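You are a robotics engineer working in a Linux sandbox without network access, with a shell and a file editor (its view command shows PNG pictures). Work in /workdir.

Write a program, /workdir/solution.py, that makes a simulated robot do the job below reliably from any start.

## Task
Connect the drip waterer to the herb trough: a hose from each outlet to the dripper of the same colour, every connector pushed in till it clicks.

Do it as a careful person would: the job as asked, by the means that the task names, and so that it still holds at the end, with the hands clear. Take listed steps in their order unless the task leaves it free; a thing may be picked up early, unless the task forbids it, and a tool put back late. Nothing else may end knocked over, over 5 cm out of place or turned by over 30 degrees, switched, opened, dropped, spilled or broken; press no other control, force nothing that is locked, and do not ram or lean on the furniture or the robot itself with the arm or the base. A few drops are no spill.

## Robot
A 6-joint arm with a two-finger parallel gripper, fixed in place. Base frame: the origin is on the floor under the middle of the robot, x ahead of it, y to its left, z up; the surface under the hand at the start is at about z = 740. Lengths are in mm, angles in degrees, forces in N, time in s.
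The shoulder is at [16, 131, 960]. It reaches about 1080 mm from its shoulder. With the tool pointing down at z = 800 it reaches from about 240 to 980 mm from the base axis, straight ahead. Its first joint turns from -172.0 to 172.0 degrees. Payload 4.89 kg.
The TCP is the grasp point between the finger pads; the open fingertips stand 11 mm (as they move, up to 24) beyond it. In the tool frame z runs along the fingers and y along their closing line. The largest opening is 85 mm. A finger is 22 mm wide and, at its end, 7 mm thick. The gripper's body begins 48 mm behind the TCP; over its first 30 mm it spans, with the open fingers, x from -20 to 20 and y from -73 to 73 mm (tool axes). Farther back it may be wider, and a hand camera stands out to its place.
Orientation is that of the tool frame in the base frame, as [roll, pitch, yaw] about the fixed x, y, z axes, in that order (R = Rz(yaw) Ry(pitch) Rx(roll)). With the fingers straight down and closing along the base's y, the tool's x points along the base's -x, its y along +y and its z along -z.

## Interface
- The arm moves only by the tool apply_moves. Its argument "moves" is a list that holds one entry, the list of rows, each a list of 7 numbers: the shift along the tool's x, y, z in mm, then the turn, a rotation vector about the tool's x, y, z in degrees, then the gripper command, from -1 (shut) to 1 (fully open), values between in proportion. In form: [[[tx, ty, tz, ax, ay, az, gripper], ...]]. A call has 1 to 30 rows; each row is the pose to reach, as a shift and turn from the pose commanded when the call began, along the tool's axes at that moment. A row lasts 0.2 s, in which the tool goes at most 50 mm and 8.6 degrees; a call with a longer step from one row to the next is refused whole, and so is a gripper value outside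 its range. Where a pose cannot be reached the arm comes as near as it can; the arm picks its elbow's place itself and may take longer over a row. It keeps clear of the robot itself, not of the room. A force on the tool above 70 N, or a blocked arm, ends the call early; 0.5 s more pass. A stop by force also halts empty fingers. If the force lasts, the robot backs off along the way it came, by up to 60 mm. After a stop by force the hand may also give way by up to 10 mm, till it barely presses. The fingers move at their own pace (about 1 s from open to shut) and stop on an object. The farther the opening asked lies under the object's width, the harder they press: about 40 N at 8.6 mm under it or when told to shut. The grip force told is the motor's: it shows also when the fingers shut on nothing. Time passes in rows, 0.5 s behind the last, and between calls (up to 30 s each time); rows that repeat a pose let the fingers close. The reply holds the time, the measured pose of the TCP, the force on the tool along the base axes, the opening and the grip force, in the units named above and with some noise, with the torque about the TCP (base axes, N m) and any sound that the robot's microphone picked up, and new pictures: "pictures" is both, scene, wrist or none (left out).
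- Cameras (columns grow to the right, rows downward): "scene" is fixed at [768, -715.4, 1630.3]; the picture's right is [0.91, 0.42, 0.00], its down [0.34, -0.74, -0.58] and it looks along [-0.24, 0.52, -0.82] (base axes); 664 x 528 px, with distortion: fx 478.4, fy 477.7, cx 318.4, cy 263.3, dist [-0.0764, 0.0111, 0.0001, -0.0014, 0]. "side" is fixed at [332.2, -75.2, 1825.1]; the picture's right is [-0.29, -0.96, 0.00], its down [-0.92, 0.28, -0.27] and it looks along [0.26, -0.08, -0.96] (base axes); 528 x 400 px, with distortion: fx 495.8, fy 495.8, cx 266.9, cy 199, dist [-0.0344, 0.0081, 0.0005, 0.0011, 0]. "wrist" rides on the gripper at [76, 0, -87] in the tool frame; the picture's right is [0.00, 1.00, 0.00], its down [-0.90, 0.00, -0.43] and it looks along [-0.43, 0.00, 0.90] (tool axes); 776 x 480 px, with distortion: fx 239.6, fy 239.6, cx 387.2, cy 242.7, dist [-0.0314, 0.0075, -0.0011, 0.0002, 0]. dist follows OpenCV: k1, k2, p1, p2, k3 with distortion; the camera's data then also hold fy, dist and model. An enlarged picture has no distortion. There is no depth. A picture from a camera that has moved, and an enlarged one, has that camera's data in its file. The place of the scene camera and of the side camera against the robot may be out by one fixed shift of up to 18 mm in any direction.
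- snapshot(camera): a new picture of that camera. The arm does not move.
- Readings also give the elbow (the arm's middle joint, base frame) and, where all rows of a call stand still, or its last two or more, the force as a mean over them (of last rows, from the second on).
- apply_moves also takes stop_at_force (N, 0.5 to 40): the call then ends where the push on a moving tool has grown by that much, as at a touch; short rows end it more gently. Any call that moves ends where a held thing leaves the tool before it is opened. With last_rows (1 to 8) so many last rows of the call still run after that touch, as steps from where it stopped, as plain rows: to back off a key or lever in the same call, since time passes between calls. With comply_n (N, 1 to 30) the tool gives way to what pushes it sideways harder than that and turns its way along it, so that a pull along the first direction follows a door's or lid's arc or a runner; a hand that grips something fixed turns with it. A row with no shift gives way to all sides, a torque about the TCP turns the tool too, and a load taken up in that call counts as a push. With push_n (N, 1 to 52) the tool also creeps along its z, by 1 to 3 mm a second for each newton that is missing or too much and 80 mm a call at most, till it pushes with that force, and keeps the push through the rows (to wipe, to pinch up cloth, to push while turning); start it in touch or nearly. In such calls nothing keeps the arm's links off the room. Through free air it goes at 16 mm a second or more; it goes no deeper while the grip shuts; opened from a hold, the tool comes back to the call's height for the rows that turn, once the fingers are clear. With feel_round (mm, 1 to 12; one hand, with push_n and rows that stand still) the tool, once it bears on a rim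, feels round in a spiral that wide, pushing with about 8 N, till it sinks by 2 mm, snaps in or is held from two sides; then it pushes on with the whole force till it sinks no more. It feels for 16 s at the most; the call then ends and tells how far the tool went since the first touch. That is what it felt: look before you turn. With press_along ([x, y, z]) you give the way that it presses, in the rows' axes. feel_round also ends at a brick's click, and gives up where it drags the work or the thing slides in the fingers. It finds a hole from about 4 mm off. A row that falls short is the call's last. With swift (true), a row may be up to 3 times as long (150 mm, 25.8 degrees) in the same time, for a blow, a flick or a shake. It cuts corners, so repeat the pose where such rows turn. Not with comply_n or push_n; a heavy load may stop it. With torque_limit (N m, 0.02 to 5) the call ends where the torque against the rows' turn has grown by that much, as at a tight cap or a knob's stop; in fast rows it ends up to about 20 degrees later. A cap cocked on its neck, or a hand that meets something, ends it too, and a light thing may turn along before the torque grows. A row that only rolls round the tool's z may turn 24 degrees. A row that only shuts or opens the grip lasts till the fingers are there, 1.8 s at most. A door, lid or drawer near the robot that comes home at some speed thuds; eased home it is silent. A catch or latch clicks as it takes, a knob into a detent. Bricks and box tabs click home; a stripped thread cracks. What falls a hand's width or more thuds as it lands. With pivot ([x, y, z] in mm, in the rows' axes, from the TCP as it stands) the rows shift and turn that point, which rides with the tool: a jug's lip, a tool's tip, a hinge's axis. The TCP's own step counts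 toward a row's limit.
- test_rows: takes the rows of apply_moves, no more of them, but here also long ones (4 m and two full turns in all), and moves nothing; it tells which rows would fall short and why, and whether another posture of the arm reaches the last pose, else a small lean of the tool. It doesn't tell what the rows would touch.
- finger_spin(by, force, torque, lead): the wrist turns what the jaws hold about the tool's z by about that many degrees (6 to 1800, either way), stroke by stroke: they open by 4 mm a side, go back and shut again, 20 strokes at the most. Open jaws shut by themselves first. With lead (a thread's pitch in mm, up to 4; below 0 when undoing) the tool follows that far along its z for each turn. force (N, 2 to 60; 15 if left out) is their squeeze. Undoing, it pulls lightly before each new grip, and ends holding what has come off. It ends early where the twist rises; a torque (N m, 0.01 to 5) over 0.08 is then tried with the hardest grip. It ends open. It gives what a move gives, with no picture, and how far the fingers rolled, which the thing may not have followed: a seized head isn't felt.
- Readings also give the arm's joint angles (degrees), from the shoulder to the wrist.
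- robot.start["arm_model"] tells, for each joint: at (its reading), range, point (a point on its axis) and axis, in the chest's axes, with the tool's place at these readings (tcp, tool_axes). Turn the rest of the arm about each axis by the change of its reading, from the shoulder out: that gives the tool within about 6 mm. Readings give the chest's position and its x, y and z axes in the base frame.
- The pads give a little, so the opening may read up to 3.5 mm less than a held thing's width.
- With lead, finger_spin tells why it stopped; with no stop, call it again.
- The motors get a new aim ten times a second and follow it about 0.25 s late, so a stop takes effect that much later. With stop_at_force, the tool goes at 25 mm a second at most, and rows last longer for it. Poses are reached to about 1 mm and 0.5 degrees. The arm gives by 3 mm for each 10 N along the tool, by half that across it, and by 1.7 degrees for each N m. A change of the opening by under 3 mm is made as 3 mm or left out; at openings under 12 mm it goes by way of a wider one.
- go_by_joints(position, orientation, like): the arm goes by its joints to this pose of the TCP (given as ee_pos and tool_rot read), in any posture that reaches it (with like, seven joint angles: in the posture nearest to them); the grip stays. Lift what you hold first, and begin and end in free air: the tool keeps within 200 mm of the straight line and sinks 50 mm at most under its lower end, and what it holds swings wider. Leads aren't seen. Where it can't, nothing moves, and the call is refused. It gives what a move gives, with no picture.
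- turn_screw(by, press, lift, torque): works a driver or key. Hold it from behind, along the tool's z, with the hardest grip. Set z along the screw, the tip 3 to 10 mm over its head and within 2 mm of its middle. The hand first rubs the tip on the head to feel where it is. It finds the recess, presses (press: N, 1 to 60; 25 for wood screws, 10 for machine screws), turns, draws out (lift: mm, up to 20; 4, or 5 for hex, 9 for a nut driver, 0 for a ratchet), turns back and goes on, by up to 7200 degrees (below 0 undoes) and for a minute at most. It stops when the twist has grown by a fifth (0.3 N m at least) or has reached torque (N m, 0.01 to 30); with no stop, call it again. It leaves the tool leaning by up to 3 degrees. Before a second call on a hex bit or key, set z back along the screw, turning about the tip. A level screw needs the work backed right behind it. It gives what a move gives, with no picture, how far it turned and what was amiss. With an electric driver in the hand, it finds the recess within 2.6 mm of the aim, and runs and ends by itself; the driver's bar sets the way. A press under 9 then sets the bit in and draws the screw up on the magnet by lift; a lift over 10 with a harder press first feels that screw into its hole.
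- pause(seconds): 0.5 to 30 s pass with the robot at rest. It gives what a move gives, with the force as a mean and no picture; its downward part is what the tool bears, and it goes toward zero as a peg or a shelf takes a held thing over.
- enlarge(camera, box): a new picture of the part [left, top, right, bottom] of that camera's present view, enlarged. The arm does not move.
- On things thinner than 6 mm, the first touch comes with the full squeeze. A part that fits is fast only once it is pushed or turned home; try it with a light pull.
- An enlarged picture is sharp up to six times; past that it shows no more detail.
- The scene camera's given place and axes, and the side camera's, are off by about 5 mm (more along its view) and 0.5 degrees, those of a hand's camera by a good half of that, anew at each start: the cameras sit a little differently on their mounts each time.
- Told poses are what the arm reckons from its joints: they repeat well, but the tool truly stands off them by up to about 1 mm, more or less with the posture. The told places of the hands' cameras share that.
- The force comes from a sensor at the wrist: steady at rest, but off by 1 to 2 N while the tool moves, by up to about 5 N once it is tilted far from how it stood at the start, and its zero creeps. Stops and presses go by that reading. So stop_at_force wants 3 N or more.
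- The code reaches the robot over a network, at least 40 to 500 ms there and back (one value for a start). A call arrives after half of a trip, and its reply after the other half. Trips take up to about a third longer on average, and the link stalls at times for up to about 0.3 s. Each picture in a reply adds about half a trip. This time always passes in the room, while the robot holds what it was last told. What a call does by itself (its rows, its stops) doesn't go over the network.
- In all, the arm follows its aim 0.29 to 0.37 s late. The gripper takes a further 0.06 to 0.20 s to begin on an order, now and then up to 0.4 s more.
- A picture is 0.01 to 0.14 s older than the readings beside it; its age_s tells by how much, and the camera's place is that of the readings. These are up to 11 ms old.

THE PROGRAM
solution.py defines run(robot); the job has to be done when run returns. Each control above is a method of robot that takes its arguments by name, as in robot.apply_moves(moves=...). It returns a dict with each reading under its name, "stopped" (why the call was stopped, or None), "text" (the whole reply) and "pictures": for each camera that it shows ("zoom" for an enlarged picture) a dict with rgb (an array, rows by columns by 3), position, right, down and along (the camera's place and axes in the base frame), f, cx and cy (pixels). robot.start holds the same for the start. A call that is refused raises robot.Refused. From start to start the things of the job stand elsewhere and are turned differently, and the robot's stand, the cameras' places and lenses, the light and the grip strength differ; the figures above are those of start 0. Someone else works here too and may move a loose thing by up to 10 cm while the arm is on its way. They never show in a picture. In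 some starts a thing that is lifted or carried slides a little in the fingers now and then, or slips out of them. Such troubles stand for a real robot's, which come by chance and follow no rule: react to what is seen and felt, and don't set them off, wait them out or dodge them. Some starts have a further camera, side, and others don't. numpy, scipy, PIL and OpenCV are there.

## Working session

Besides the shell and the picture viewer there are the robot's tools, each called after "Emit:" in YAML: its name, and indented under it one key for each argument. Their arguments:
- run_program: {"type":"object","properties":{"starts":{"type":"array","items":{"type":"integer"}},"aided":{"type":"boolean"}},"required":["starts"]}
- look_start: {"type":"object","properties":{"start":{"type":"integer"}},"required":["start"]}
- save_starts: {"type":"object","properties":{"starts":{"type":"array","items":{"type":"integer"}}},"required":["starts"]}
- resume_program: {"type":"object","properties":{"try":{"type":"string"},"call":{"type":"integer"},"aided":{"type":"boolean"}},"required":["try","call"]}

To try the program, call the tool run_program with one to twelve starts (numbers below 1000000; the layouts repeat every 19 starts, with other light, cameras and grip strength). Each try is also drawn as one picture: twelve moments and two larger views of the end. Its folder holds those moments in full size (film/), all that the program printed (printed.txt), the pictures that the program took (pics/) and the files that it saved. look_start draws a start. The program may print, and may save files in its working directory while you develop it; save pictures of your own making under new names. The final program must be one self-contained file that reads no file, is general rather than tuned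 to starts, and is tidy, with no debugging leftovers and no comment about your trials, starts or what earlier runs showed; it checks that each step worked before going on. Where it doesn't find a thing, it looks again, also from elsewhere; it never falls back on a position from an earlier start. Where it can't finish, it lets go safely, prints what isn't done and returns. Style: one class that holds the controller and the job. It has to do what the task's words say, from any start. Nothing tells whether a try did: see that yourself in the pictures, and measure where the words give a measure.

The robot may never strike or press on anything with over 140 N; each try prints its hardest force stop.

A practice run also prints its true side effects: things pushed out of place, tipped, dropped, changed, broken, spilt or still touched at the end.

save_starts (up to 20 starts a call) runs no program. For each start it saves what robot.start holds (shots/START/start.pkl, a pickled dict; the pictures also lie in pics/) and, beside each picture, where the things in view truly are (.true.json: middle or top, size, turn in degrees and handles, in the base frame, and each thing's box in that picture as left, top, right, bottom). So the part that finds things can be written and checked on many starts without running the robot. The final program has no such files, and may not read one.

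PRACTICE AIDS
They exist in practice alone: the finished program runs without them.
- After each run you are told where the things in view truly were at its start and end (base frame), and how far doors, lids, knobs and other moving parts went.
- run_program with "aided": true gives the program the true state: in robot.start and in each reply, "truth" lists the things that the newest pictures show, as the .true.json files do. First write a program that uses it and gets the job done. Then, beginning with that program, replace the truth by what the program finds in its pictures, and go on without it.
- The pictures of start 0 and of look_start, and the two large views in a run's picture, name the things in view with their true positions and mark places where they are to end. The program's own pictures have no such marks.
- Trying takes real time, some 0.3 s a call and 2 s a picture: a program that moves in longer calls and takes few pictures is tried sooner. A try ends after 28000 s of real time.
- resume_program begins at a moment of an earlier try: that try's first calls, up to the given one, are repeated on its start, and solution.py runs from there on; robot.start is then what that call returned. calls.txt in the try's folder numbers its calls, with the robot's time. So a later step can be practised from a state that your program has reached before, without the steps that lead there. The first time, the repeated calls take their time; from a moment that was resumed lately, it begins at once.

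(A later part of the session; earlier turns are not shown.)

View /tmp/m.png

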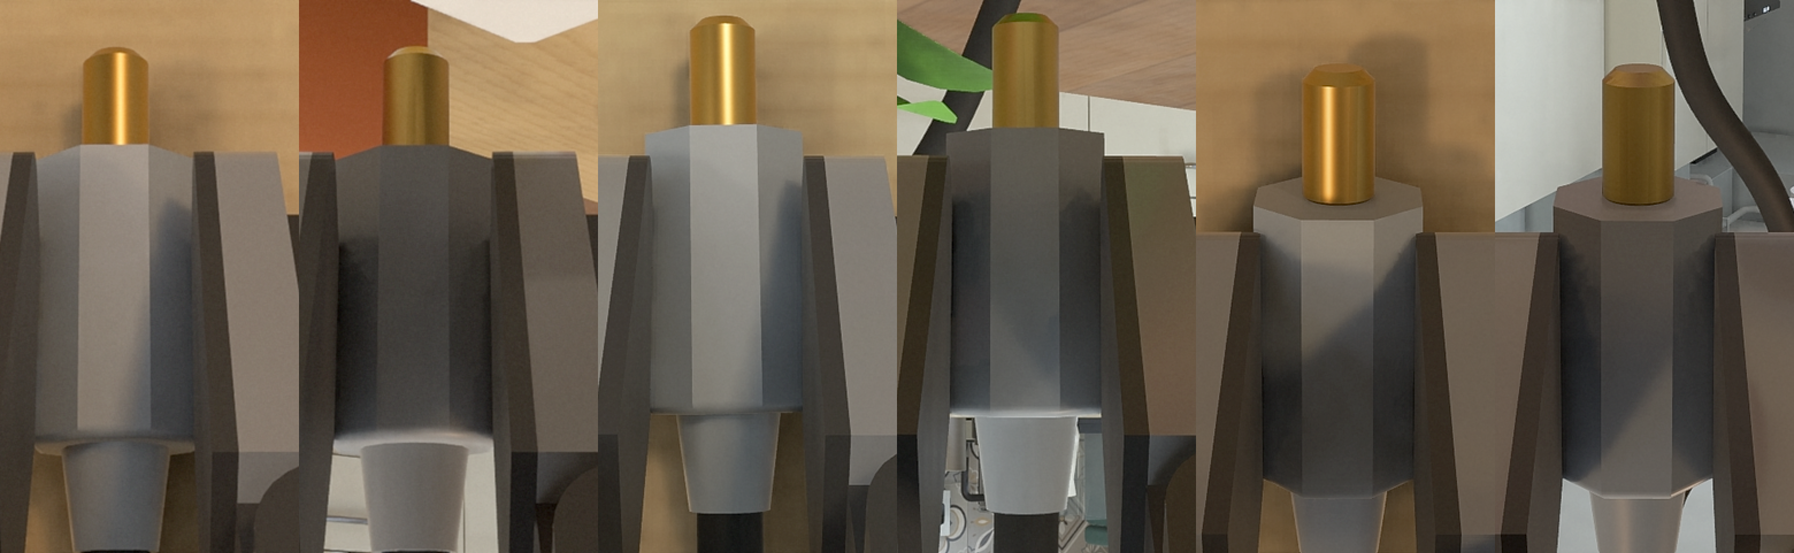

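```bash
cd /workdir; ls; wc -l dev/*.py; cat dev/core.py
```

```text
dev
pics
runs
shots
solution.py
start0
  115 dev/base.py
  721 dev/core.py
   23 dev/e1.py
   40 dev/e2.py
   27 dev/e3.py
   30 dev/e4.py
   34 dev/e5.py
   28 dev/hooks.py
    3 dev/lay.py
   12 dev/mont.py
   32 dev/off.py
   17 dev/t1.py
   47 dev/t2.py
   29 dev/t3.py
   15 dev/t4.py
   33 dev/vis.py
   10 dev/x1.py
   27 dev/x2.py
 1243 total
"""Connects each outlet of a drip waterer to the dripper of the same colour in a herb trough.

Lengths are in mm and angles in degrees. A connector is a pair (middle of its body, unit vector
towards its tip); a tool pose is a pair (TCP, rotation matrix), both in the base frame.
"""
import itertools

import cv2
import numpy as np
from scipy import ndimage, optimize, spatial
from scipy.spatial.transform import Rotation

UP = np.array([0.0, 0.0, 1.0])
OUTLETS, DRIPPERS = 0, 1

# The arm, and the joint angles that it is kept within.
UPPER_ARM, FOREARM, SIDE_STEP, WRIST_STEP, HAND = 425.0, 392.0, 134.0, 100.0, 242.3
JOINT_LOW = np.array([-165, -90, 10, -60, 15, -170])
JOINT_HIGH = np.array([165, 105, 150, 205, 165, 170])

# The hand, in the tool frame.
OPENING, FINGER_END, PAD_HALF = 30.0, 24.0, 11.0
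GAZE = np.array([-0.15, 0.0, 0.99])  # middle of what the wrist camera sees past the fingers
HAND_BOXES = [  # (x from, x to, y from, y to, z from, z to) at OPENING, mirrored in y
    (-11, 11, 15, 22, -10, 24), (-12, 12, 16, 29, -15, 6), (-14, 14, 16, 39, -45, -12),
    (-20, 20, 0, 63, -88, -45), (-39, 39, -39, 39, -215, -85), (-58, -38, -22, 22, -120, -70),
    (66, 96, -15, 15, -113, -82), (38, 84, -14, 14, -128, -105)]

# A connector, along its axis from the middle of its body.
TIP, BODY, BOOT = 23.0, 12.0, 20.0
HOSE_LENGTH = 405.0
EDGES = np.array(  # pieces of its outline: two ends of (along, towards the eye, sideways)
    [[(s, t, k * a), (e, t, k * b)] for k in (-1, 1) for s, e, t, a, b in (
        (11, 6, 2.9, 7, 7), (6, 1, 2.9, 7, 7), (0, -5, 2.9, 7, 7), (-5, -10, 2.9, 7, 7),
        (21.5, 19, 0, 3, 3), (19, 16.5, 0, 3, 3), (-15, -19, 0, 4.2, 3.5))]
    + [[(BODY, 7, 0), (BODY, 7, k * 2.6)] for k in (-1, 1)]
    + [[(BODY, 6.4, k * 3.5), (BODY, 3.5, k * 6.4)] for k in (-1, 1)]
    + [[(-BODY, 7, 0), (-BODY, 7, k * 2.6)] for k in (-1, 1)]
    + [[(TIP, 2, 0), (TIP, 2, k * 1.0)] for k in (-1, 1)], float)
FAINT = {"looks": 0.2, "colour": 0.03}  # the step at which an edge counts half
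FAR_FIT = [("looks", 5), ("looks", 4), ("looks", 3), ("looks", 2), ("colour", 1.2), ("colour", 1.2)]
NEAR_FIT = [("colour", 1.2), ("colour", 0.8), ("colour", 0.5), ("colour", 0.5)]
GREY, BRASS, BLACK = 0, 1, 2
PATTERN = [(-15, GREY), (-9, GREY), (0, GREY), (9, GREY), (17, BRASS), (21, BRASS), (-25, BLACK), (-32, BLACK)]

# The waterer and the trough, measured from the tops of their sockets.
SOCKET_RADIUS, OUTLET_HEIGHT = 12.0, 85.0
CASES = [((0, 0, -60), (47, 107, 50)), ((26, 0, -74), (50, 180, 50))]  # middle and half size
PLANT_OFFSET, PLANT_RADIUS, PLANT_HEIGHT = 47.0, 28.0, 60.0
CLEAR_HEIGHT, EYE_HEIGHT = 250.0, 370.0
BACK_OFF, HOVER, DEEPEST = 70.0, 20.0, 3.0
PECKS = sorted(((1.6 * (a + b % 2 / 2), 1.4 * b) for a in range(-3, 4) for b in range(-2, 3)),
               key=lambda peck: np.hypot(peck[0], 1.3 * peck[1]))[:19]


def unit(v):
    return np.asarray(v, float) / np.linalg.norm(v, axis=-1, keepdims=True)


def dot(a, b):
    return (a * b).sum(-1)


def across(v, axis):
    """The direction of v, less its part along the axis."""
    return unit(v - dot(v, axis)[..., None] * axis + 1e-9)


def frame(z, x):
    z, x = np.broadcast_arrays(unit(z), across(x, unit(z)))
    return np.stack([x, np.cross(z, x), z], -1)


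def swung(v, axis, degrees):
    """v turned about an axis at right angles to it."""
    a = np.radians(degrees)[..., None]
    return np.cos(a) * v + np.sin(a) * np.cross(axis, v)


def angle(a, b):
    return np.degrees(np.arccos(np.clip(dot(unit(a), unit(b)), -1, 1)))


def ramp(x, zero, one):
    return np.clip((x - zero) / (one - zero), 0, 1)


def lattice(*axes):
    return np.stack(np.meshgrid(*axes, indexing="ij"), -1)


def project(view, points):
    """Pixels of points in a picture; what is behind the camera falls outside it."""
    d = (points - view["position"]) @ view["axes"]
    x, y = np.moveaxis(d[..., :2] / np.maximum(d[..., 2:], 1e-3), -1, 0)
    if view.get("dist") is not None:
        r = np.minimum(x * x + y * y, 3)
        x, y = np.array([x, y]) * (1 + view["dist"][0] * r + view["dist"][1] * r * r)
    return np.stack([view["f"] * x + view["cx"], view.get("fy", view["f"]) * y + view["cy"]], -1)


def sample(image, pixels):
    flat = np.clip(pixels, -9, 9999).astype(np.float32).reshape(-1, 2)
    grid = np.pad(flat, ((0, -len(flat) % 1024), (0, 0))).reshape(-1, 1024, 2)
    values = cv2.remap(image, grid, None, cv2.INTER_LINEAR).reshape(-1, *image.shape[2:])
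    return values[:len(flat)].reshape(pixels.shape[:-1] + image.shape[2:])


def top_view(view, middle, half, grain):
    """The picture redrawn on the level plane through `middle`, and the plane's points."""
    steps = np.arange(-half, half + grain / 2, grain)
    points = middle + lattice(steps, steps, [0])[:, :, 0]
    return sample(view["rgb"].astype(np.float32), project(view, points)), points


def ring_mean(image, inner, outer, grain):
    n = int(outer / grain) + 1
    radius = np.hypot(*np.mgrid[-n:n + 1, -n:n + 1]) * grain
    ring = ((radius >= inner) & (radius <= outer)).astype(np.float32)
    return cv2.filter2D(image, -1, ring / ring.sum())


def peaks(score, size, least):
    found = np.argwhere((score == ndimage.maximum_filter(score, size)) & (score > least))
    return tuple(found[np.argsort(-score[tuple(found.T)])].T)


def socket_score(image, grain):
    """How much each place of a top view is an evenly coloured face round a colourless hole."""
    face = ring_mean(image, 5.5, 9.5, grain)
    spread = np.sqrt(np.maximum(ring_mean(image ** 2, 5.5, 9.5, grain) - face ** 2, 0).sum(-1))
    hole, colour = ring_mean(np.ptp(image, axis=-1), 0, 3.2, grain), np.ptp(face, axis=-1)
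    return (colour - hole - 1.5 * spread) / (colour + 15), face


def find_hole(view, near, within):
    """Where the hole of a socket shows on the level plane through `near`, or None."""
    grain, border = 0.25, 40
    image, points = top_view(view, near, within + border * grain, grain)
    score, face = socket_score(image, grain)
    score = score[border:-border, border:-border]
    if score.max() < 0.15:
        return None
    best = tuple(np.add(np.unravel_index(score.argmax(), score.shape), border))
    pale, hole = ramp(np.ptp(image, axis=-1) / np.ptp(face[best]), 0.75, 0.3), points[best]
    for _ in range(3):
        weight = pale * (np.linalg.norm(points - hole, axis=-1) < 5.5) + 1e-9
        hole = (points * weight[..., None]).sum((0, 1)) / weight.sum()
    return hole


def outline(view, middle, axis):
    """Pixels of the ends of a connector's edge pieces."""
    towards = across(view["position"] - middle, axis)
    basis = np.stack([axis, towards, np.cross(axis, towards)], -2)
    return project(view, middle[..., None, None, :] + EDGES @ basis[..., None, :, :])


def edge_contrast(image, ends, offsets):
    """The image's step across each edge piece at offsets (pixels) from it, and the pieces' normals."""
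    first, run = ends[..., 0, :], ends[..., 1, :] - ends[..., 0, :]
    normal = unit(run[..., ::-1] * [1, -1] + 1e-9)
    on_edge = first[..., None, :] + np.linspace(0.1, 0.9, 5)[:, None] * run[..., None, :]
    pixels = on_edge[..., None, :] + offsets[:, None] * normal[..., None, None, :]
    step = sample(image, pixels + normal[..., None, None, :]) - sample(image, pixels - normal[..., None, None, :])
    return np.linalg.norm(step.mean(-3), axis=-1), normal


def fit_connector(views, middle, axis, rounds):
    """Draws a connector's outline onto the edges in the pictures; gives it and the share of edges met.

    Each round names the image to use and how far (mm) to seek. Each of several pictures may be a little off.
    """
    basis = frame(axis, UP + [0.3, 0.2, 0])[:, :2]
    scales = [view["f"] / np.linalg.norm(middle - view["position"]) for view in views]
    priors = np.append(np.full(5, 0.02), np.full(2 * len(views), 0.5))

    def connector(x):
        return middle + x[:3], unit(axis + basis @ x[3:5] / BOOT)

    def outlines(x):
        return [outline(v, *connector(x)) + off * k for v, off, k in zip(views, x[5:].reshape(-1, 2), scales)]

    def gaps(x):
        return dot(np.mean(outlines(x), 2) - places, normals) / np.reshape(scales, (-1, 1))

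    x, steps = np.zeros(len(priors)), np.linspace(-1, 1, 41)
    for image, reach in rounds:
        marks = []
        for view, ends, scale in zip(views, outlines(x), scales):
            contrast, normal = edge_contrast(view[image], ends, steps * reach * scale)
            crest = contrast == ndimage.maximum_filter1d(contrast, 3, axis=1)
            crest[:, [0, -1]] = False
            best = (crest * np.sqrt(contrast) * np.exp(-0.5 * steps ** 2)).argmax(1)
            found = (crest * contrast)[np.arange(len(best)), best]
            marks.append((ends.mean(1) + normal * steps[best, None] * reach * scale, normal, found / (found + FAINT[image])))
        places, normals, weights = map(np.array, zip(*marks))
        x = optimize.least_squares(lambda x: np.append(gaps(x) * weights, x * priors), x, loss="cauchy", f_scale=reach / 4).x
    return connector(x), np.mean((np.abs(gaps(x)) < reach / 2) & (weights > 0.25))


def hand_balls():
    """The hand as balls (x, y, z, radius) in the tool frame."""
    balls = []
    for box in np.reshape(HAND_BOXES, (-1, 3, 2)):
        radius = np.ptp(box, axis=1).min() / 2
        axes = [np.linspace(a + radius, b - radius, int(np.ceil((b - a) / radius / 1.5 - 4 / 3 - 1e-6)) + 1)
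                for a, b in box]
        balls += [(*p, radius) for p in lattice(*axes).reshape(-1, 3)]
        if radius < 30:
            balls += [(*p, 0) for p in lattice(*box).reshape(-1, 3)]
    return np.unique(np.concatenate([balls, np.multiply(balls, [1, -1, 1, 1])]), axis=0)


def grip_pose(middle, axis, heading, lean, depth):
    """The tool pose that holds a connector, leaning off its axis, with the fingers pointing along `heading`."""
    cos, sin = np.cos(np.radians(lean)), np.sin(np.radians(lean))
    turn = frame(cos * axis + sin * heading, sin * axis - cos * heading)
    end = middle + (BODY - 1.5 - PAD_HALF * sin) * axis + np.asarray(depth)[..., None] * heading
    return end - FINGER_END * turn[..., 2], turn


def holding_pose(held, heading, tip):
    """The tool pose that has a held connector upright with its tip at this place."""
    turn = frame(-UP, heading) @ frame(held[1], UP).T
    return tip - turn @ (held[0] + TIP * held[1]), turn


class HoseJob:
    def __init__(self, robot):
        self.robot = robot
        self.shoulder = np.array(robot.start["chest position"]) + robot.start["arm_model"]["point"][0]
        self.read(robot.start)
        self.aim, self.opening = self.pose, 85.0
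        lens = self.view_of(robot.start["pictures"]["wrist"])
        self.lens = dict(lens, position=(lens["position"] - self.pose[0]) @ self.pose[1],
                         axes=self.pose[1].T @ lens["axes"])
        self.mount = np.zeros(6)  # the wrist camera's shift and turn from where it is said to be
        self.white = np.full(3, 200.0)
        self.balls = hand_balls()
        self.sockets = np.zeros((2, 5, 3))  # [outlets or drippers, colour]
        self.filled = np.zeros((2, 5), bool)
        self.hoses = {}  # colour: points along its hose
        self.top = 0.0  # height of the outlets

    # ---------------------------------------------------------------- the arm

    def joints(self, position, turn):
        """Joint angles for tool poses (NaN if out of reach), and the middles of the wrist's three joints."""
        z = turn[..., 2]
        wrist = position - HAND * z - self.shoulder
        with np.errstate(invalid="ignore"):
            base = np.arctan2(wrist[..., 1], wrist[..., 0]) - np.arcsin(SIDE_STEP / np.hypot(wrist[..., 0], wrist[..., 1]))
            ahead = np.stack([np.cos(base), np.sin(base), 0 * base], -1)
            left = np.cross(UP, ahead)
            pitch = np.arctan2(dot(z, ahead), z[..., 2]) % (2 * np.pi) - np.pi / 2
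            link = np.sin(pitch)[..., None] * ahead + np.cos(pitch)[..., None] * UP
            end = wrist - WRIST_STEP * link
            out, up = dot(end, ahead), end[..., 2]
            elbow = np.arccos((out ** 2 + up ** 2 - UPPER_ARM ** 2 - FOREARM ** 2) / (2 * UPPER_ARM * FOREARM))
            lift = np.arctan2(out, up) - np.arctan2(FOREARM * np.sin(elbow), UPPER_ARM + FOREARM * np.cos(elbow))
            roll = np.arctan2(-dot(turn[..., 0], np.cross(z, link)), -dot(turn[..., 0], link))
            q = np.degrees(np.stack([base, lift, elbow, lift + elbow - pitch + np.pi / 2, np.arccos(dot(z, left)), roll], -1))
            q = np.where(((q > JOINT_LOW) & (q < JOINT_HIGH)).all(-1, keepdims=True), q, np.nan)
        return q, self.shoulder + np.stack([wrist, end, end - SIDE_STEP * left], -2)

    def tool_pose(self, q):
        base, lift, elbow, bend, swing, roll = np.radians(q)
        ahead = np.array([np.cos(base), np.sin(base), 0])
        left, pitch = np.cross(UP, ahead), lift + elbow - bend + np.pi / 2
        upper, fore, link, square = (np.sin(a) * ahead + np.cos(a) * UP
                                     for a in (lift, lift + elbow, pitch, pitch + np.pi / 2))
        z = np.cos(swing) * left + np.sin(swing) * square
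        position = self.shoulder + UPPER_ARM * upper + FOREARM * fore + SIDE_STEP * left + WRIST_STEP * link + HAND * z
        return position, frame(z, -np.cos(roll) * link - np.sin(roll) * np.cross(z, link))

    def read(self, reply):
        self.reply = reply
        self.pose = np.array(reply["ee_pos"], float), Rotation.from_euler("xyz", reply["tool_rot"], degrees=True).as_matrix()
        self.force = np.array(reply.get("mean force", reply["ft_force"]), float)

    def follow(self, poses, **options):
        """Sends the tool through poses, one to a row; tells whether it got to the end."""
        grip = min(self.opening / 42.5 - 1, 1.0)
        for first in range(0, len(poses), 30):
            part, (origin, axes) = poses[first:first + 30], self.aim
            rows = [[*((p - origin) @ axes).tolist(), *Rotation.from_matrix(axes.T @ r).as_rotvec(degrees=True).tolist(), grip]
                    for p, r in part]
            self.read(self.robot.apply_moves(moves=[rows], **options))
            self.aim = self.pose if self.reply["stopped"] else part[-1]
            if self.reply["stopped"]:
                return False
        return True

    def path(self, start, goal, step, twist, by_joints=False):
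        """Poses along a straight line; wide turns take the way that the joints allow."""
        turn = Rotation.from_matrix(start[1].T @ goal[1])
        ends = [self.joints(*pose)[0] for pose in (start, goal)]
< truncated lines 325-495 >
...            for view in views for i in np.flatnonzero(self.in_sight(view, near))
                if (hole := find_hole(view, near[i], 12)) is not None]

        def misfit(x):
            places = x[6:].reshape(-1, 3)
            gaps = [(project(self.view_of(picture, x[:6]), places[i]) - pixel) * scale / 0.3 for picture, i, pixel, scale in seen]
            return np.concatenate(gaps + [x[:3] / 3, x[3:6] / 0.3, (places - near).ravel() / 30])

        x = optimize.least_squares(misfit, np.append(self.mount, near), loss="soft_l1").x
        self.mount, self.sockets = x[:6], x[6:].reshape(2, 5, 3)
        self.top = self.sockets[OUTLETS, :, 2].mean()

    def find_sockets(self):
        self.top = 740 + 95.0
        spots = [self.spot_waterer(self.view_of(p), self.top) for p in self.robot.start["pictures"].values()]
        sureness, middle = max(spots, key=lambda spot: spot[0])
        middle = middle + 70 * unit((middle - self.shoulder) * [1, 1, 0])
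        self.look_from(middle + EYE_HEIGHT * UP, middle)
        view = self.enlarge(middle, 210)
        if not self.name_sockets(view, middle):
            raise RuntimeError("the sockets were not found")
        outlets, axes = self.row_frame(OUTLETS)
        lid = outlets + lattice([-25, 25], np.arange(-90, 91, 10), [-10]).reshape(-1, 3) @ axes.T
        self.white = np.median(sample(view["rgb"].astype(np.float32), project(view, lid)), axis=0)
        middle, views = self.sockets.mean((0, 1)), [view]
        for row, eye, heading in ((None, (-200, 0, 300), 180), (None, (-40, 200, 300), 90), (None, (-40, -200, 300), 270),
                                  (OUTLETS, (0, 50, 210), 120), (OUTLETS, (-60, -50, 210), 240), (DRIPPERS, (-80, 0, 230), 180)):
            target = middle if row is None else self.sockets[row].mean(0)
            facing = np.degrees(np.arctan2(axes[1, 0], axes[0, 0])) + heading + np.array([-15, 0, 15])
            if self.look_from(target + axes @ eye, target, facing) or self.look_from(target + axes @ eye, target):
                views.append(self.enlarge(target, 150 if row is None else 100))
        self.measure_sockets(views)

    def find_connectors(self, views, target, radius=130.0):
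        """The loose connectors round a place, as (score, middle, axis), likeliest first."""
        steps = np.arange(-radius, radius + 1, 4)
        points = lattice(target[0] + steps, target[1] + steps, self.top - OUTLET_HEIGHT + np.arange(-13, 130, 4)).reshape(-1, 3)

        def body_by_hose(view):
            scale = view["f"] / np.linalg.norm(target - view["position"])
            body = cv2.GaussianBlur(view["looks"][..., GREY], (0, 0), 3 * scale)
            return sample(body * ndimage.maximum_filter(view["looks"][..., BLACK], int(56 * scale)), project(view, points))

        score = self.agreed(views, points, body_by_hose)
        order = np.argsort(-score)[:2500]
        points = points[order[score[order] > 0.4]]
        points = points[self.clearance(points + 18 * UP * (points[:, 2:] < self.top - OUTLET_HEIGHT + 6)) > 2]
        if not len(points):
            return []
        count = np.arange(200)
        rise = np.linspace(-1, 0.35, len(count))[:, None]
        axes = swung(np.array([1.0, 0, 0]), UP, 137.5 * count) * np.sqrt(1 - rise ** 2) + rise * UP

        def likeness(view):
            parts = [sample(view["looks"], project(view, points[:, None] + s * axes))[..., kind] for s, kind in PATTERN]
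            return np.mean(parts, axis=0).T

        score = self.agreed(views, points[None], likeness)
        found = []
        while score.max() > 0.6:
            way, place = np.unravel_index(score.argmax(), score.shape)
            seeing = [view for view in views if self.in_sight(view, points[place])]
            connector, met = fit_connector(seeing, points[place], axes[way], FAR_FIT)
            found.append((score.max(), met, *connector))
            score[:, np.linalg.norm(points - points[place], axis=1) < 20] = 0
        return found

    def trace_hose(self, views, connector):
        """Points along the hose that leaves a connector, as far as the pictures agree on it."""
        step, (middle, axis) = 6.0, connector
        paths, ways, scores = (middle - BOOT * axis)[None, None], -axis[None], np.zeros(1)
        bends = np.radians([0] + [7] * 6 + [15] * 8 + [27] * 10)
        round_ = np.concatenate([np.linspace(0, 360, n, endpoint=False) for n in (1, 6, 8, 10)])
        best = -np.inf, paths[0]
        for _ in range(int(HOSE_LENGTH * 1.08 / step)):
            sideways = swung(across(np.array([0.6, 0.5, 0.62]), ways)[:, None], ways[:, None], round_)
            ways = (np.cos(bends)[:, None] * ways[:, None] + np.sin(bends)[:, None] * sideways).reshape(-1, 3)
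            parent = np.repeat(np.arange(len(paths)), len(bends))
            points = paths[parent, -1] + step * ways
            black = self.agreed(views, points, lambda view: sample(view["looks"], project(view, points))[:, BLACK])
            scores = (scores[:, None] - 1.5 * bends ** 2).ravel() + black ** 2 - 0.3
            order = np.argsort(-scores)
            distinct = np.unique(np.round(np.hstack([points / 2.5, ways * 3]))[order], axis=0, return_index=True)[1]
            keep = order[np.sort(distinct)[:150]]
            paths, ways, scores = np.concatenate([paths[parent[keep]], points[keep, None]], 1), ways[keep], scores[keep]
            if scores[0] > best[0]:
                best = scores[0], paths[0]
        return best[1]

    def fit_held(self, view, held):
        """Finds the connector between the fingers, where it may have slid or tilted; gives it in the tool frame."""
        (position, turn), sideways = self.pose, self.pose[1][:, 1]
        middle, axis = position + turn @ (held[0] * [1, 0, 1]), turn @ unit(held[1] * [1, 0, 1])
        tries = lattice(np.arange(-9, 9.1, 0.5), np.arange(-9, 9.1, 3), np.arange(-24, 25, 3)).reshape(-1, 3)
        middles = middle + tries[:, :2] @ [axis, np.cross(sideways, axis)]
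        axes = swung(axis, sideways, tries[:, 2])
        scale = view["f"] / np.linalg.norm(middle - view["position"])
        contrast = edge_contrast(cv2.GaussianBlur(view["colour"], (0, 0), 0.35 * scale), outline(view, middles, axes), np.zeros(1))[0]
        score = (contrast / (contrast + FAINT["colour"])).mean((1, 2)) - 0.02 * np.linalg.norm(tries / [9, 9, 24], axis=1)
        fits = []
        for _ in range(4):
            best = score.argmax()
            fits.append(fit_connector([view], middles[best], axes[best], NEAR_FIT))
            score[np.abs((tries - tries[best]) / [1.5, 4, 5]).max(1) < 1] = 0
        (middle, axis), met = max(fits, key=lambda fit: fit[1])
        return ((middle - position) @ turn, axis @ turn), met

    # ---------------------------------------------------------------- planning

    def room(self, positions, turns, hoses):
        """For tool poses: the hand's distance from rigid things (-99 if out of reach) and from these hoses."""
        q, wrist = self.joints(positions, turns)
        rigid, soft, reached = np.full(q.shape[:-1], -99.0), np.full(q.shape[:-1], 99.0), np.isfinite(q[..., 0])
        turns = np.broadcast_to(turns, positions.shape + (3,))
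        points = np.concatenate([positions[reached, None] + self.balls[:, :3] @ turns[reached].swapaxes(1, 2), wrist[reached]], 1)
        radii = np.append(self.balls[:, 3], [55] * 3)
        rigid[reached] = (self.clearance(points) - radii).min(1)
        if hoses:
            tree = spatial.cKDTree(np.concatenate(hoses))
            soft[reached] = np.minimum((tree.query(points, distance_upper_bound=90)[0] - radii).min(1), 99)
        return rigid, soft

    def way_cost(self, positions, turns, hoses):
        """The cost of reaching tool poses from above and then along the fingers, or of leaving them that way."""
        legs = [(0, 0), (20, 0), (45, 0), (BACK_OFF, 0), (BACK_OFF, 50), (BACK_OFF, 110)]
        rigid, soft = self.room(np.array([positions - back * turns[..., 2] + up * UP for back, up in legs]), turns, hoses)
        tight = np.maximum(8 - rigid[1:], 0).sum(0) + np.maximum(3 - rigid[0], 0)
        return np.where(rigid.min(0) > 0.5, tight + 0.5 * np.maximum(15 - soft, 0).sum(0), np.inf)

    def plan(self, connector, own_hose, socket, liking):
        """The best grip pose on a connector, and the fingers' heading at the socket; None if there is none."""
        (middle, axis), others = connector, list(self.hoses.values())
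        rounds = np.arange(0, 360, 15)
        grip_headings = swung(across(-UP, axis), axis, rounds)
        headings = swung(self.row_frame(OUTLETS)[1][:, 0], UP, rounds)
        righted = Rotation.align_vectors([-UP], [axis])[0].apply(grip_headings)
        best = np.inf, None
        for lean in (30, 35, 40, 45, 50, 55, 60, 65, 70, 75, 80):
            positions, turns = grip_pose(middle, axis, grip_headings, lean, DEEPEST)
            lowest = positions[:, 2] + FINGER_END * turns[:, 2, 2] - np.abs(turns[:, 2, :2]) @ [PAD_HALF, OPENING / 2 + 7]
            sunk = np.maximum(self.top - OUTLET_HEIGHT + 1.5 - lowest, 0) / np.maximum(-grip_headings[:, 2], 1e-3)
            positions, turns = grip_pose(middle, axis, grip_headings, lean, DEEPEST - np.minimum(sunk, 8))
            taking = self.way_cost(positions, turns, others + [own_hose[6:]]) + np.minimum(sunk, 8)
            seated = grip_pose(socket + BODY * UP, -UP, headings, lean, DEEPEST)
            setting = self.way_cost(*seated, others) + liking(rounds)
            cost = taking[:, None] + setting + 0.04 * angle(righted[:, None], headings) + 0.4 * abs(lean - 38)
            grip, heading = np.unravel_index(cost.argmin(), cost.shape)
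            if cost.min() < best[0]:
                best = cost.min(), ((positions[grip], turns[grip]), headings[heading])
        return best[1]

    def carry_path(self, start, goal, held, order=0):
        """Poses that take a held connector straight to a goal, yawing the short way if the joints allow."""
        pitch = Rotation.align_vectors([goal[1] @ held[1]], [start[1] @ held[1]])[0].as_rotvec()
        yaw = Rotation.from_matrix(goal[1] @ (Rotation.from_rotvec(pitch).as_matrix() @ start[1]).T).as_rotvec()[2]
        first, last = (position + turn @ held[0] for position, turn in (start, goal))
        for yaw in yaw, yaw - np.copysign(2 * np.pi, yaw):
            count = int(max(np.linalg.norm(last - first) / 20, np.degrees(abs(yaw) + np.linalg.norm(pitch)) / 5)) + 1
            share = np.arange(count + 1)[:, None] / count
            a, b = (share, share) if not order else (ramp(share, 0, 0.65), ramp(share, 0.35, 1))[::order]
            turns = (Rotation.from_rotvec(a * yaw * UP) * Rotation.from_rotvec(b * pitch)).as_matrix() @ start[1]
            positions = first + share * (last - first) - turns @ held[0]
            if np.abs(np.diff(self.joints(positions, turns)[0], axis=0)).max() < 30:
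                return list(zip(positions, turns))[1:]
        return self.path(start, goal, 20, 6, by_joints=True)

    # ---------------------------------------------------------------- handling a connector

    def holding(self):
        return 10.5 < self.reply["width"] < 17

    def take(self, connector, grip):
        """Grips a connector; gives it in the tool frame."""
        position, turn = grip
        before = position - BACK_OFF * turn[:, 2]
        self.opening = OPENING
        self.travel_over(before, turn)
        if not (self.go(before, turn, step=25) and self.go(position, turn, step=5, rest=1, stop_at_force=7)):
            raise RuntimeError("the hand met something on its way to a connector")
        self.set_opening(0)
        if not self.holding():
            raise RuntimeError("the fingers missed the connector")
        return (connector[0] - self.pose[0]) @ self.pose[1], connector[1] @ self.pose[1]

    def travel_over(self, position, turn):
        for height in np.arange(self.top + CLEAR_HEIGHT, position[2], -25):
            above = np.append(position[:2], height)
            if np.isfinite(self.joints(above, turn)[0]).all():
                return self.travel(above, turn)
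        raise RuntimeError("a place is out of reach")

    def carry(self, held, heading, socket, order=0):
        """Brings a held connector upright over a socket, as low as things allow."""
        position, turn = self.aim
        best = np.inf, None
        for height in (HOVER, 45, 70, 100, 130, 160, 190):
            lifted = position + (socket[2] + height + TIP - (position + turn @ held[0])[2]) * UP, turn
            poses = self.carry_path(lifted, holding_pose(held, heading, socket + height * UP), held, order)
            rigid, soft = self.room(*map(np.array, zip(*poses)), list(self.hoses.values()))
            cost = 10 * max(8 - rigid.min(), 0) + max(10 - soft.min(), 0) + 0.05 * height
            best = min(best, (cost, self.path(self.aim, lifted, 15, 6) + poses), key=lambda way: way[0])
        if not (self.follow(best[1]) and self.go(*holding_pose(held, heading, socket + HOVER * UP), step=15, rest=2)):
            raise RuntimeError("the connector was lost or stopped on its way")

    def check_hold(self, held):
        view = self.enlarge(self.pose[0] + self.pose[1] @ held[0], 25)
        return self.fit_held(view, held)

    def press(self, limit, zero):
        """Pushes down in short steps till the force reaches a limit; tells whether a click was heard."""
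        for _ in range(10):
            self.go(self.aim[0] - 2.2 * UP, rest=2)
            if "snap" in self.reply["text"] or "click" in self.reply["text"]:
                return True
            if self.force[2] - zero > limit or not self.holding():
                break
        return False

    def insert(self, held, heading, socket):
        """Feels for the hole round the place where it was seen, then pushes the connector in till it clicks."""
        sideways = np.cross(UP, heading)
        for ahead, aside in PECKS:
            above = holding_pose(held, heading, socket + ahead * heading + aside * sideways + 2 * UP)
            self.go(*above, step=8, rest=2)
            zero = self.force[2]
            self.go(above[0] - 3 * UP)
            clicked = self.press(8, zero)
            if clicked or above[0][2] - 2 - self.pose[0][2] > 3:
                break
            self.go(*above, step=8)
        else:
            return False
        entered = self.aim[0]
        for ahead in (0, 2, -2, 4, -4):
            if clicked or self.press(28, zero):
                return True
            self.go(entered + ahead * heading, step=3, rest=1)
        return False

    def let_go(self):
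        """Opens the fingers and draws the hand back and up."""
        self.go(*self.pose, rest=1)
        self.set_opening(OPENING)
        self.go(self.aim[0] - BACK_OFF * self.aim[1][:, 2], step=12)

    # ---------------------------------------------------------------- the job

    def run(self):
        self.find_sockets()


def run(robot):
    HoseJob(robot).run()
```

```bash
cd /workdir; cat dev/hooks.py dev/lay.py dev/x2.py dev/off.py dev/mont.py
```

```text
# ======================= development only
import pickle, time, traceback
np.set_printoptions(precision=1, suppress=True, linewidth=220)
Z = UP
LOG = open('log.txt', 'w')
def say(*a): print(*a, file=LOG, flush=True)
class Spy:
    def __init__(s, robot): s.r = robot; s.start = robot.start; s.Refused = robot.Refused; s.n = 0; s.pic = 0; s.truth = None
    def __getattr__(s, name):
        def call(**kw):
            rep = getattr(s.r, name)(**kw); s.n += 1
            if rep.get('truth'): s.truth = rep['truth']
            if name == 'apply_moves':
                extra = [l for l in rep['text'].split('\n') if l.split(':')[0] not in ('time','ee_pos','tool_rot','ft_force','torque','width','finger_force','joint angles','elbow','chest position','chest axes',"joints allow a turn about the tool's z of",'mean force')]
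                if extra or s.loud: say(f'   #{s.n} t{rep["time"]} p', np.array(rep['ee_pos']), 'F', rep.get('mean force', rep['ft_force']), 'w', rep['width'], 'q', np.round(rep['joint angles']).astype(int), extra)
            for c in rep.get('pictures', {}).values():
                s.pic += 1; c['id'] = s.pic; c['truth'] = rep.get('truth')
                d = dict(c); d['rgb'] = cv2.imencode('.png', c['rgb'])[1]; pickle.dump(d, open(f'p{s.pic:03d}.pkl', 'wb'))
            return rep
        return call
Spy.loud = False
def dump(job, name, **kw):
    d = {k: v for k, v in vars(job).items() if k not in ('robot', 'reply')}; d['lens'] = {k: v for k, v in d['lens'].items() if k != 'picture'}
    d['reply'] = {k: v for k, v in job.reply.items() if k != 'pictures'}
    pickle.dump((d, kw), open(name + '.pkl', 'wb'))
def ids(views): return [v['id'] for v in views]
LAY={(527.2, 299.8): ([551.7, -242.5, 750.0], [0.9996, 0.0278, -0.0]), (447.3, -433.4): ([418.4, -404.3, 750.0], [0.6897, -0.7241, 0.0]), (421.3, -451.1): ([324.1, -651.6, 750.0], [0.6613, -0.7501, 0.0]), (265.2, -373.0): ([471.4, -328.9, 750.0], [0.7286, -0.6849, 0.0]), (557.9, -57.5): ([687.1, 194.6, 750.0], [0.742, 0.6704, -0.0]), (528.7, -356.4): ([324.7, -601.0, 750.0], [0.6781, -0.735, 0.0]), (543.8, 298.5): ([539.2, -40.8, 750.0], [0.999, 0.0437, -0.0]), (585.0, -60.9): ([396.1, 55.6, 750.0], [1.0, 0.004, -0.0]), (557.0, -46.0): ([551.4, 344.1, 750.0], [0.6718, 0.7407, -0.0]), (401.7, -320.5): ([291.2, -553.7, 750.0], [0.6456, -0.7636, 0.0]), (527.4, 189.0): ([528.6, -164.7, 750.0], [0.9997, 0.0225, -0.0]), (346.2, -258.9): ([703.0, -139.3, 750.0], [0.9994, -0.0358, 0.0]), (557.9, 55.0): ([564.5, 96.2, 750.0], [0.9998, 0.0199, -0.0]), (481.0, -105.3): ([686.5, -237.0, 750.0], [0.997, 0.0768, -0.0]), (400.0, 219.6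): ([577.9, 276.1, 750.0], [0.7018, 0.7124, -0.0]), (440.6, -213.0): ([603.9, -194.5, 750.0], [0.9983, -0.0583, 0.0]), (520.5, -194.4): ([500.3, -347.7, 750.0], [0.7495, -0.6621, 0.0]), (55.0, -467.3): ([218.8, -552.2, 750.0], [0.6656, -0.7463, 0.0]), (501.8, 298.1): ([549.3, 109.4, 750.0], [0.9988, 0.049, -0.0])}
def layout(robot):
    k=min(LAY,key=lambda k:np.hypot(k[0]-robot.start['ee_pos'][0],k[1]-robot.start['ee_pos'][1])); W,u=map(np.array,LAY[k]); return W,u,np.cross(Z,u)
# start: (connector v, row, socket v, heading, order)
VAR={0:(204,0,40,45,1),1:(244,0,40,45,1),3:(204,0,40,-60,0),6:(244,0,40,-60,0),10:(244,0,40,105,-1),12:(204,0,40,105,-1),
     16:(404,1,140,45,0),18:(364,1,140,45,0),14:(404,1,140,-90,0),15:(364,1,140,-90,0),2:(-221,0,-80,60,0),13:(-261,0,-80,60,0)}
def run(robot):
    W,u,v=layout(robot); bo=lambda P:np.stack([(P-W)@u,(P-W)@v,P[...,2]],-1); bd=lambda a:(100*np.array([a@u,a@v,a[2]])).round()
    s=list(LAY).index(min(LAY,key=lambda k:np.hypot(k[0]-robot.start['ee_pos'][0],k[1]-robot.start['ee_pos'][1])))
    cv,row,sv,h,order=VAR[s]; say('variant',VAR[s]); spy=Spy(robot)
    job=HoseJob(spy); job.find_sockets()
    T=W+cv*v+7*Z; wide,close=job.survey(T); cs=job.find_connectors(close,T,60)
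    sc,met,m,a=min([c for c in cs if c[1]>.75],key=lambda c:np.linalg.norm(c[2]-T)); hose=job.trace_hose(wide,(m,a))
    k=np.abs(bo(job.sockets[row])[:,1]-sv).argmin(); S=job.sockets[row,k]
    t=time.process_time(); grip,heading=job.plan((m,a),hose,S,lambda r:.5*np.abs((r-h+180)%360-180)); say('plan cpu',time.process_time()-t,'lean',angle(grip[1][:,2],a),'heading',np.degrees(np.arctan2(heading@v,heading@u)))
    held=job.take((m,a),grip); ed=lambda h:(h[0]+TIP*h[1],np.degrees(np.arctan2(h[1][0],h[1][2])).round(1))
    def hand(name):
        got,met=job.check_hold(held); dump(job,name,held=held,pic=spy.pic)
        tr=min((t for t in spy.truth if t['name']=='hose connector'),key=lambda t:np.linalg.norm(t['centre']-job.pose[0])); say(name,'guess',ed(held),'fit',ed(got),met,'truth',(tr['centre']-job.pose[0])@job.pose[1],tr['tilt'])
    hand('h0'); job.carry(held,heading,S,order); hand('h1')
    spy.loud=True; ok=job.insert(held,heading,S); say('inserted',ok); job.filled[row,k]=True
    if s in (15,18):
        job.go(*job.pose,rest=2)
        for i in range(4): job.go(job.aim[0]+1.2*Z,rest=2)
        job.go(job.aim[0]-4.8*Z,rest=2)
    job.let_go(); spy.loud=False
    T=W+np.sign(cv)*190*v+(40 if row==0 else 100)*u+30*Z; wide,close=job.survey(T); dump(job,'sv1',T=T,wide=ids(wide),close=ids(close),S=S)
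    hose=job.trace_hose(wide,(S+BODY*Z,-Z)); say('hose',len(hose)*6-6,bo(hose[::8]).round().tolist(),bo(hose[-1]))
    for sc,met,m,a in job.find_connectors(close,T):
        if met>.7 and a[2]<-.1: say('B',round(sc,2),round(met,2),bo(m),bd(a),angle(a,-Z).round())
exec(open('/workdir/dev/core.py').read())
import pickle,time,glob,sys
np.set_printoptions(precision=1, suppress=True, linewidth=220); Z=UP
L=pickle.load(open('/workdir/dev/layouts.pkl','rb'))
def board(run):
    W,u,v=L[int(run.rstrip('/').split('start')[-1])%19]
    return W,u,v,(lambda P:np.stack([(P-W)@u,(P-W)@v,P[...,2]],-1)),(lambda a:np.stack([a@u,a@v,a[...,2]],-1))
def load(run,name):
    d,kw=pickle.load(open(f'{run}/{name}.pkl','rb')); j=HoseJob.__new__(HoseJob); vars(j).update(d); j.balls=hand_balls(); return j,kw
def pic(run,j,i):
    d=pickle.load(open(f'{run}/p{i:03d}.pkl','rb')); d['rgb']=cv2.imdecode(d['rgb'],1); return j.prepare(j.view_of(d,j.mount))
def draw(view,conns=(),hoses=(),looks=False):
    im=(view['looks'][...,::-1][...,[0,2,1]]*255).astype(np.uint8).copy() if looks else view['rgb'][...,::-1].copy()
    for m,a in conns:
        for p,q in outline(view,m,a): cv2.line(im,tuple(np.int32(np.clip(p,-2000,3000)*16)),tuple(np.int32(np.clip(q,-2000,3000)*16)),(255,0,255),1,cv2.LINE_AA,4)
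    for k,h in enumerate(hoses):
        for p in project(view,h): cv2.circle(im,tuple(np.int32(np.clip(p,-99,3000))),1,[(0,255,255),(255,255,0),(0,0,255),(0,255,0),(255,128,255),(255,255,255)][k%6],-1)
    return im
def show(ims,cols=3,width=1500):
    w=width//cols; h=int(w*.62); out=[]
    for im in ims:
        s=min(w/im.shape[1],h/im.shape[0]); r=cv2.resize(im,None,fx=s,fy=s,interpolation=cv2.INTER_AREA); o=np.zeros((h,w,3),np.uint8); o[:r.shape[0],:r.shape[1]]=r[:h,:w]; out.append(o)
    while len(out)%cols: out.append(out[0]*0)
    cv2.imwrite('/tmp/m.png',np.vstack([np.hstack(out[i:i+cols]) for i in range(0,len(out),cols)]))
def crop(view,conns,half=32,size=300,looks=False,lines=True):
    m=conns[0][0]; q=project(view,m); k=size/(2*half*view['f']/np.linalg.norm(m-view['position']))
    M=np.array([[k,0,size/2-k*q[0]],[0,k,size/2-k*q[1]]])
    src=(view['looks'][...,[2,0,1]]*255).astype(np.uint8) if looks else view['rgb'][...,::-1].copy()
    im=cv2.warpAffine(src,M,(size,size),flags=cv2.INTER_CUBIC)
    for n,(m,a) in enumerate(conns if lines else []):
        for p,r in outline(view,m,a)*k+M[:,2]: cv2.line(im,tuple(np.int32(p*16)),tuple(np.int32(r*16)),[(255,0,255),(0,255,0),(255,255,0)][n%3],1,cv2.LINE_AA,4)
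    return im
import sys,cv2,numpy as np,glob
def mont(files,out,cols=3,w=520,h=340):
    ims=[]
    for f in files:
        im=cv2.imread(f); s=min(w/im.shape[1],h/im.shape[0]); im=cv2.resize(im,None,fx=s,fy=s,interpolation=cv2.INTER_AREA)
        o=np.zeros((h,w,3),np.uint8); o[:im.shape[0],:im.shape[1]]=im[:h,:w]
        cv2.putText(o,f.split('/')[-1][:-4],(3,14),0,.45,(0,255,255),1); ims.append(o)
    while len(ims)%cols: ims.append(ims[0]*0)
    cv2.imwrite(out,np.vstack([np.hstack(ims[i:i+cols]) for i in range(0,len(ims),cols)]))
if __name__=='__main__':
    cols=int(sys.argv[1]); w=1500//cols
    mont(sys.argv[2:],'/tmp/m.png',cols,w,int(w*.66))
```

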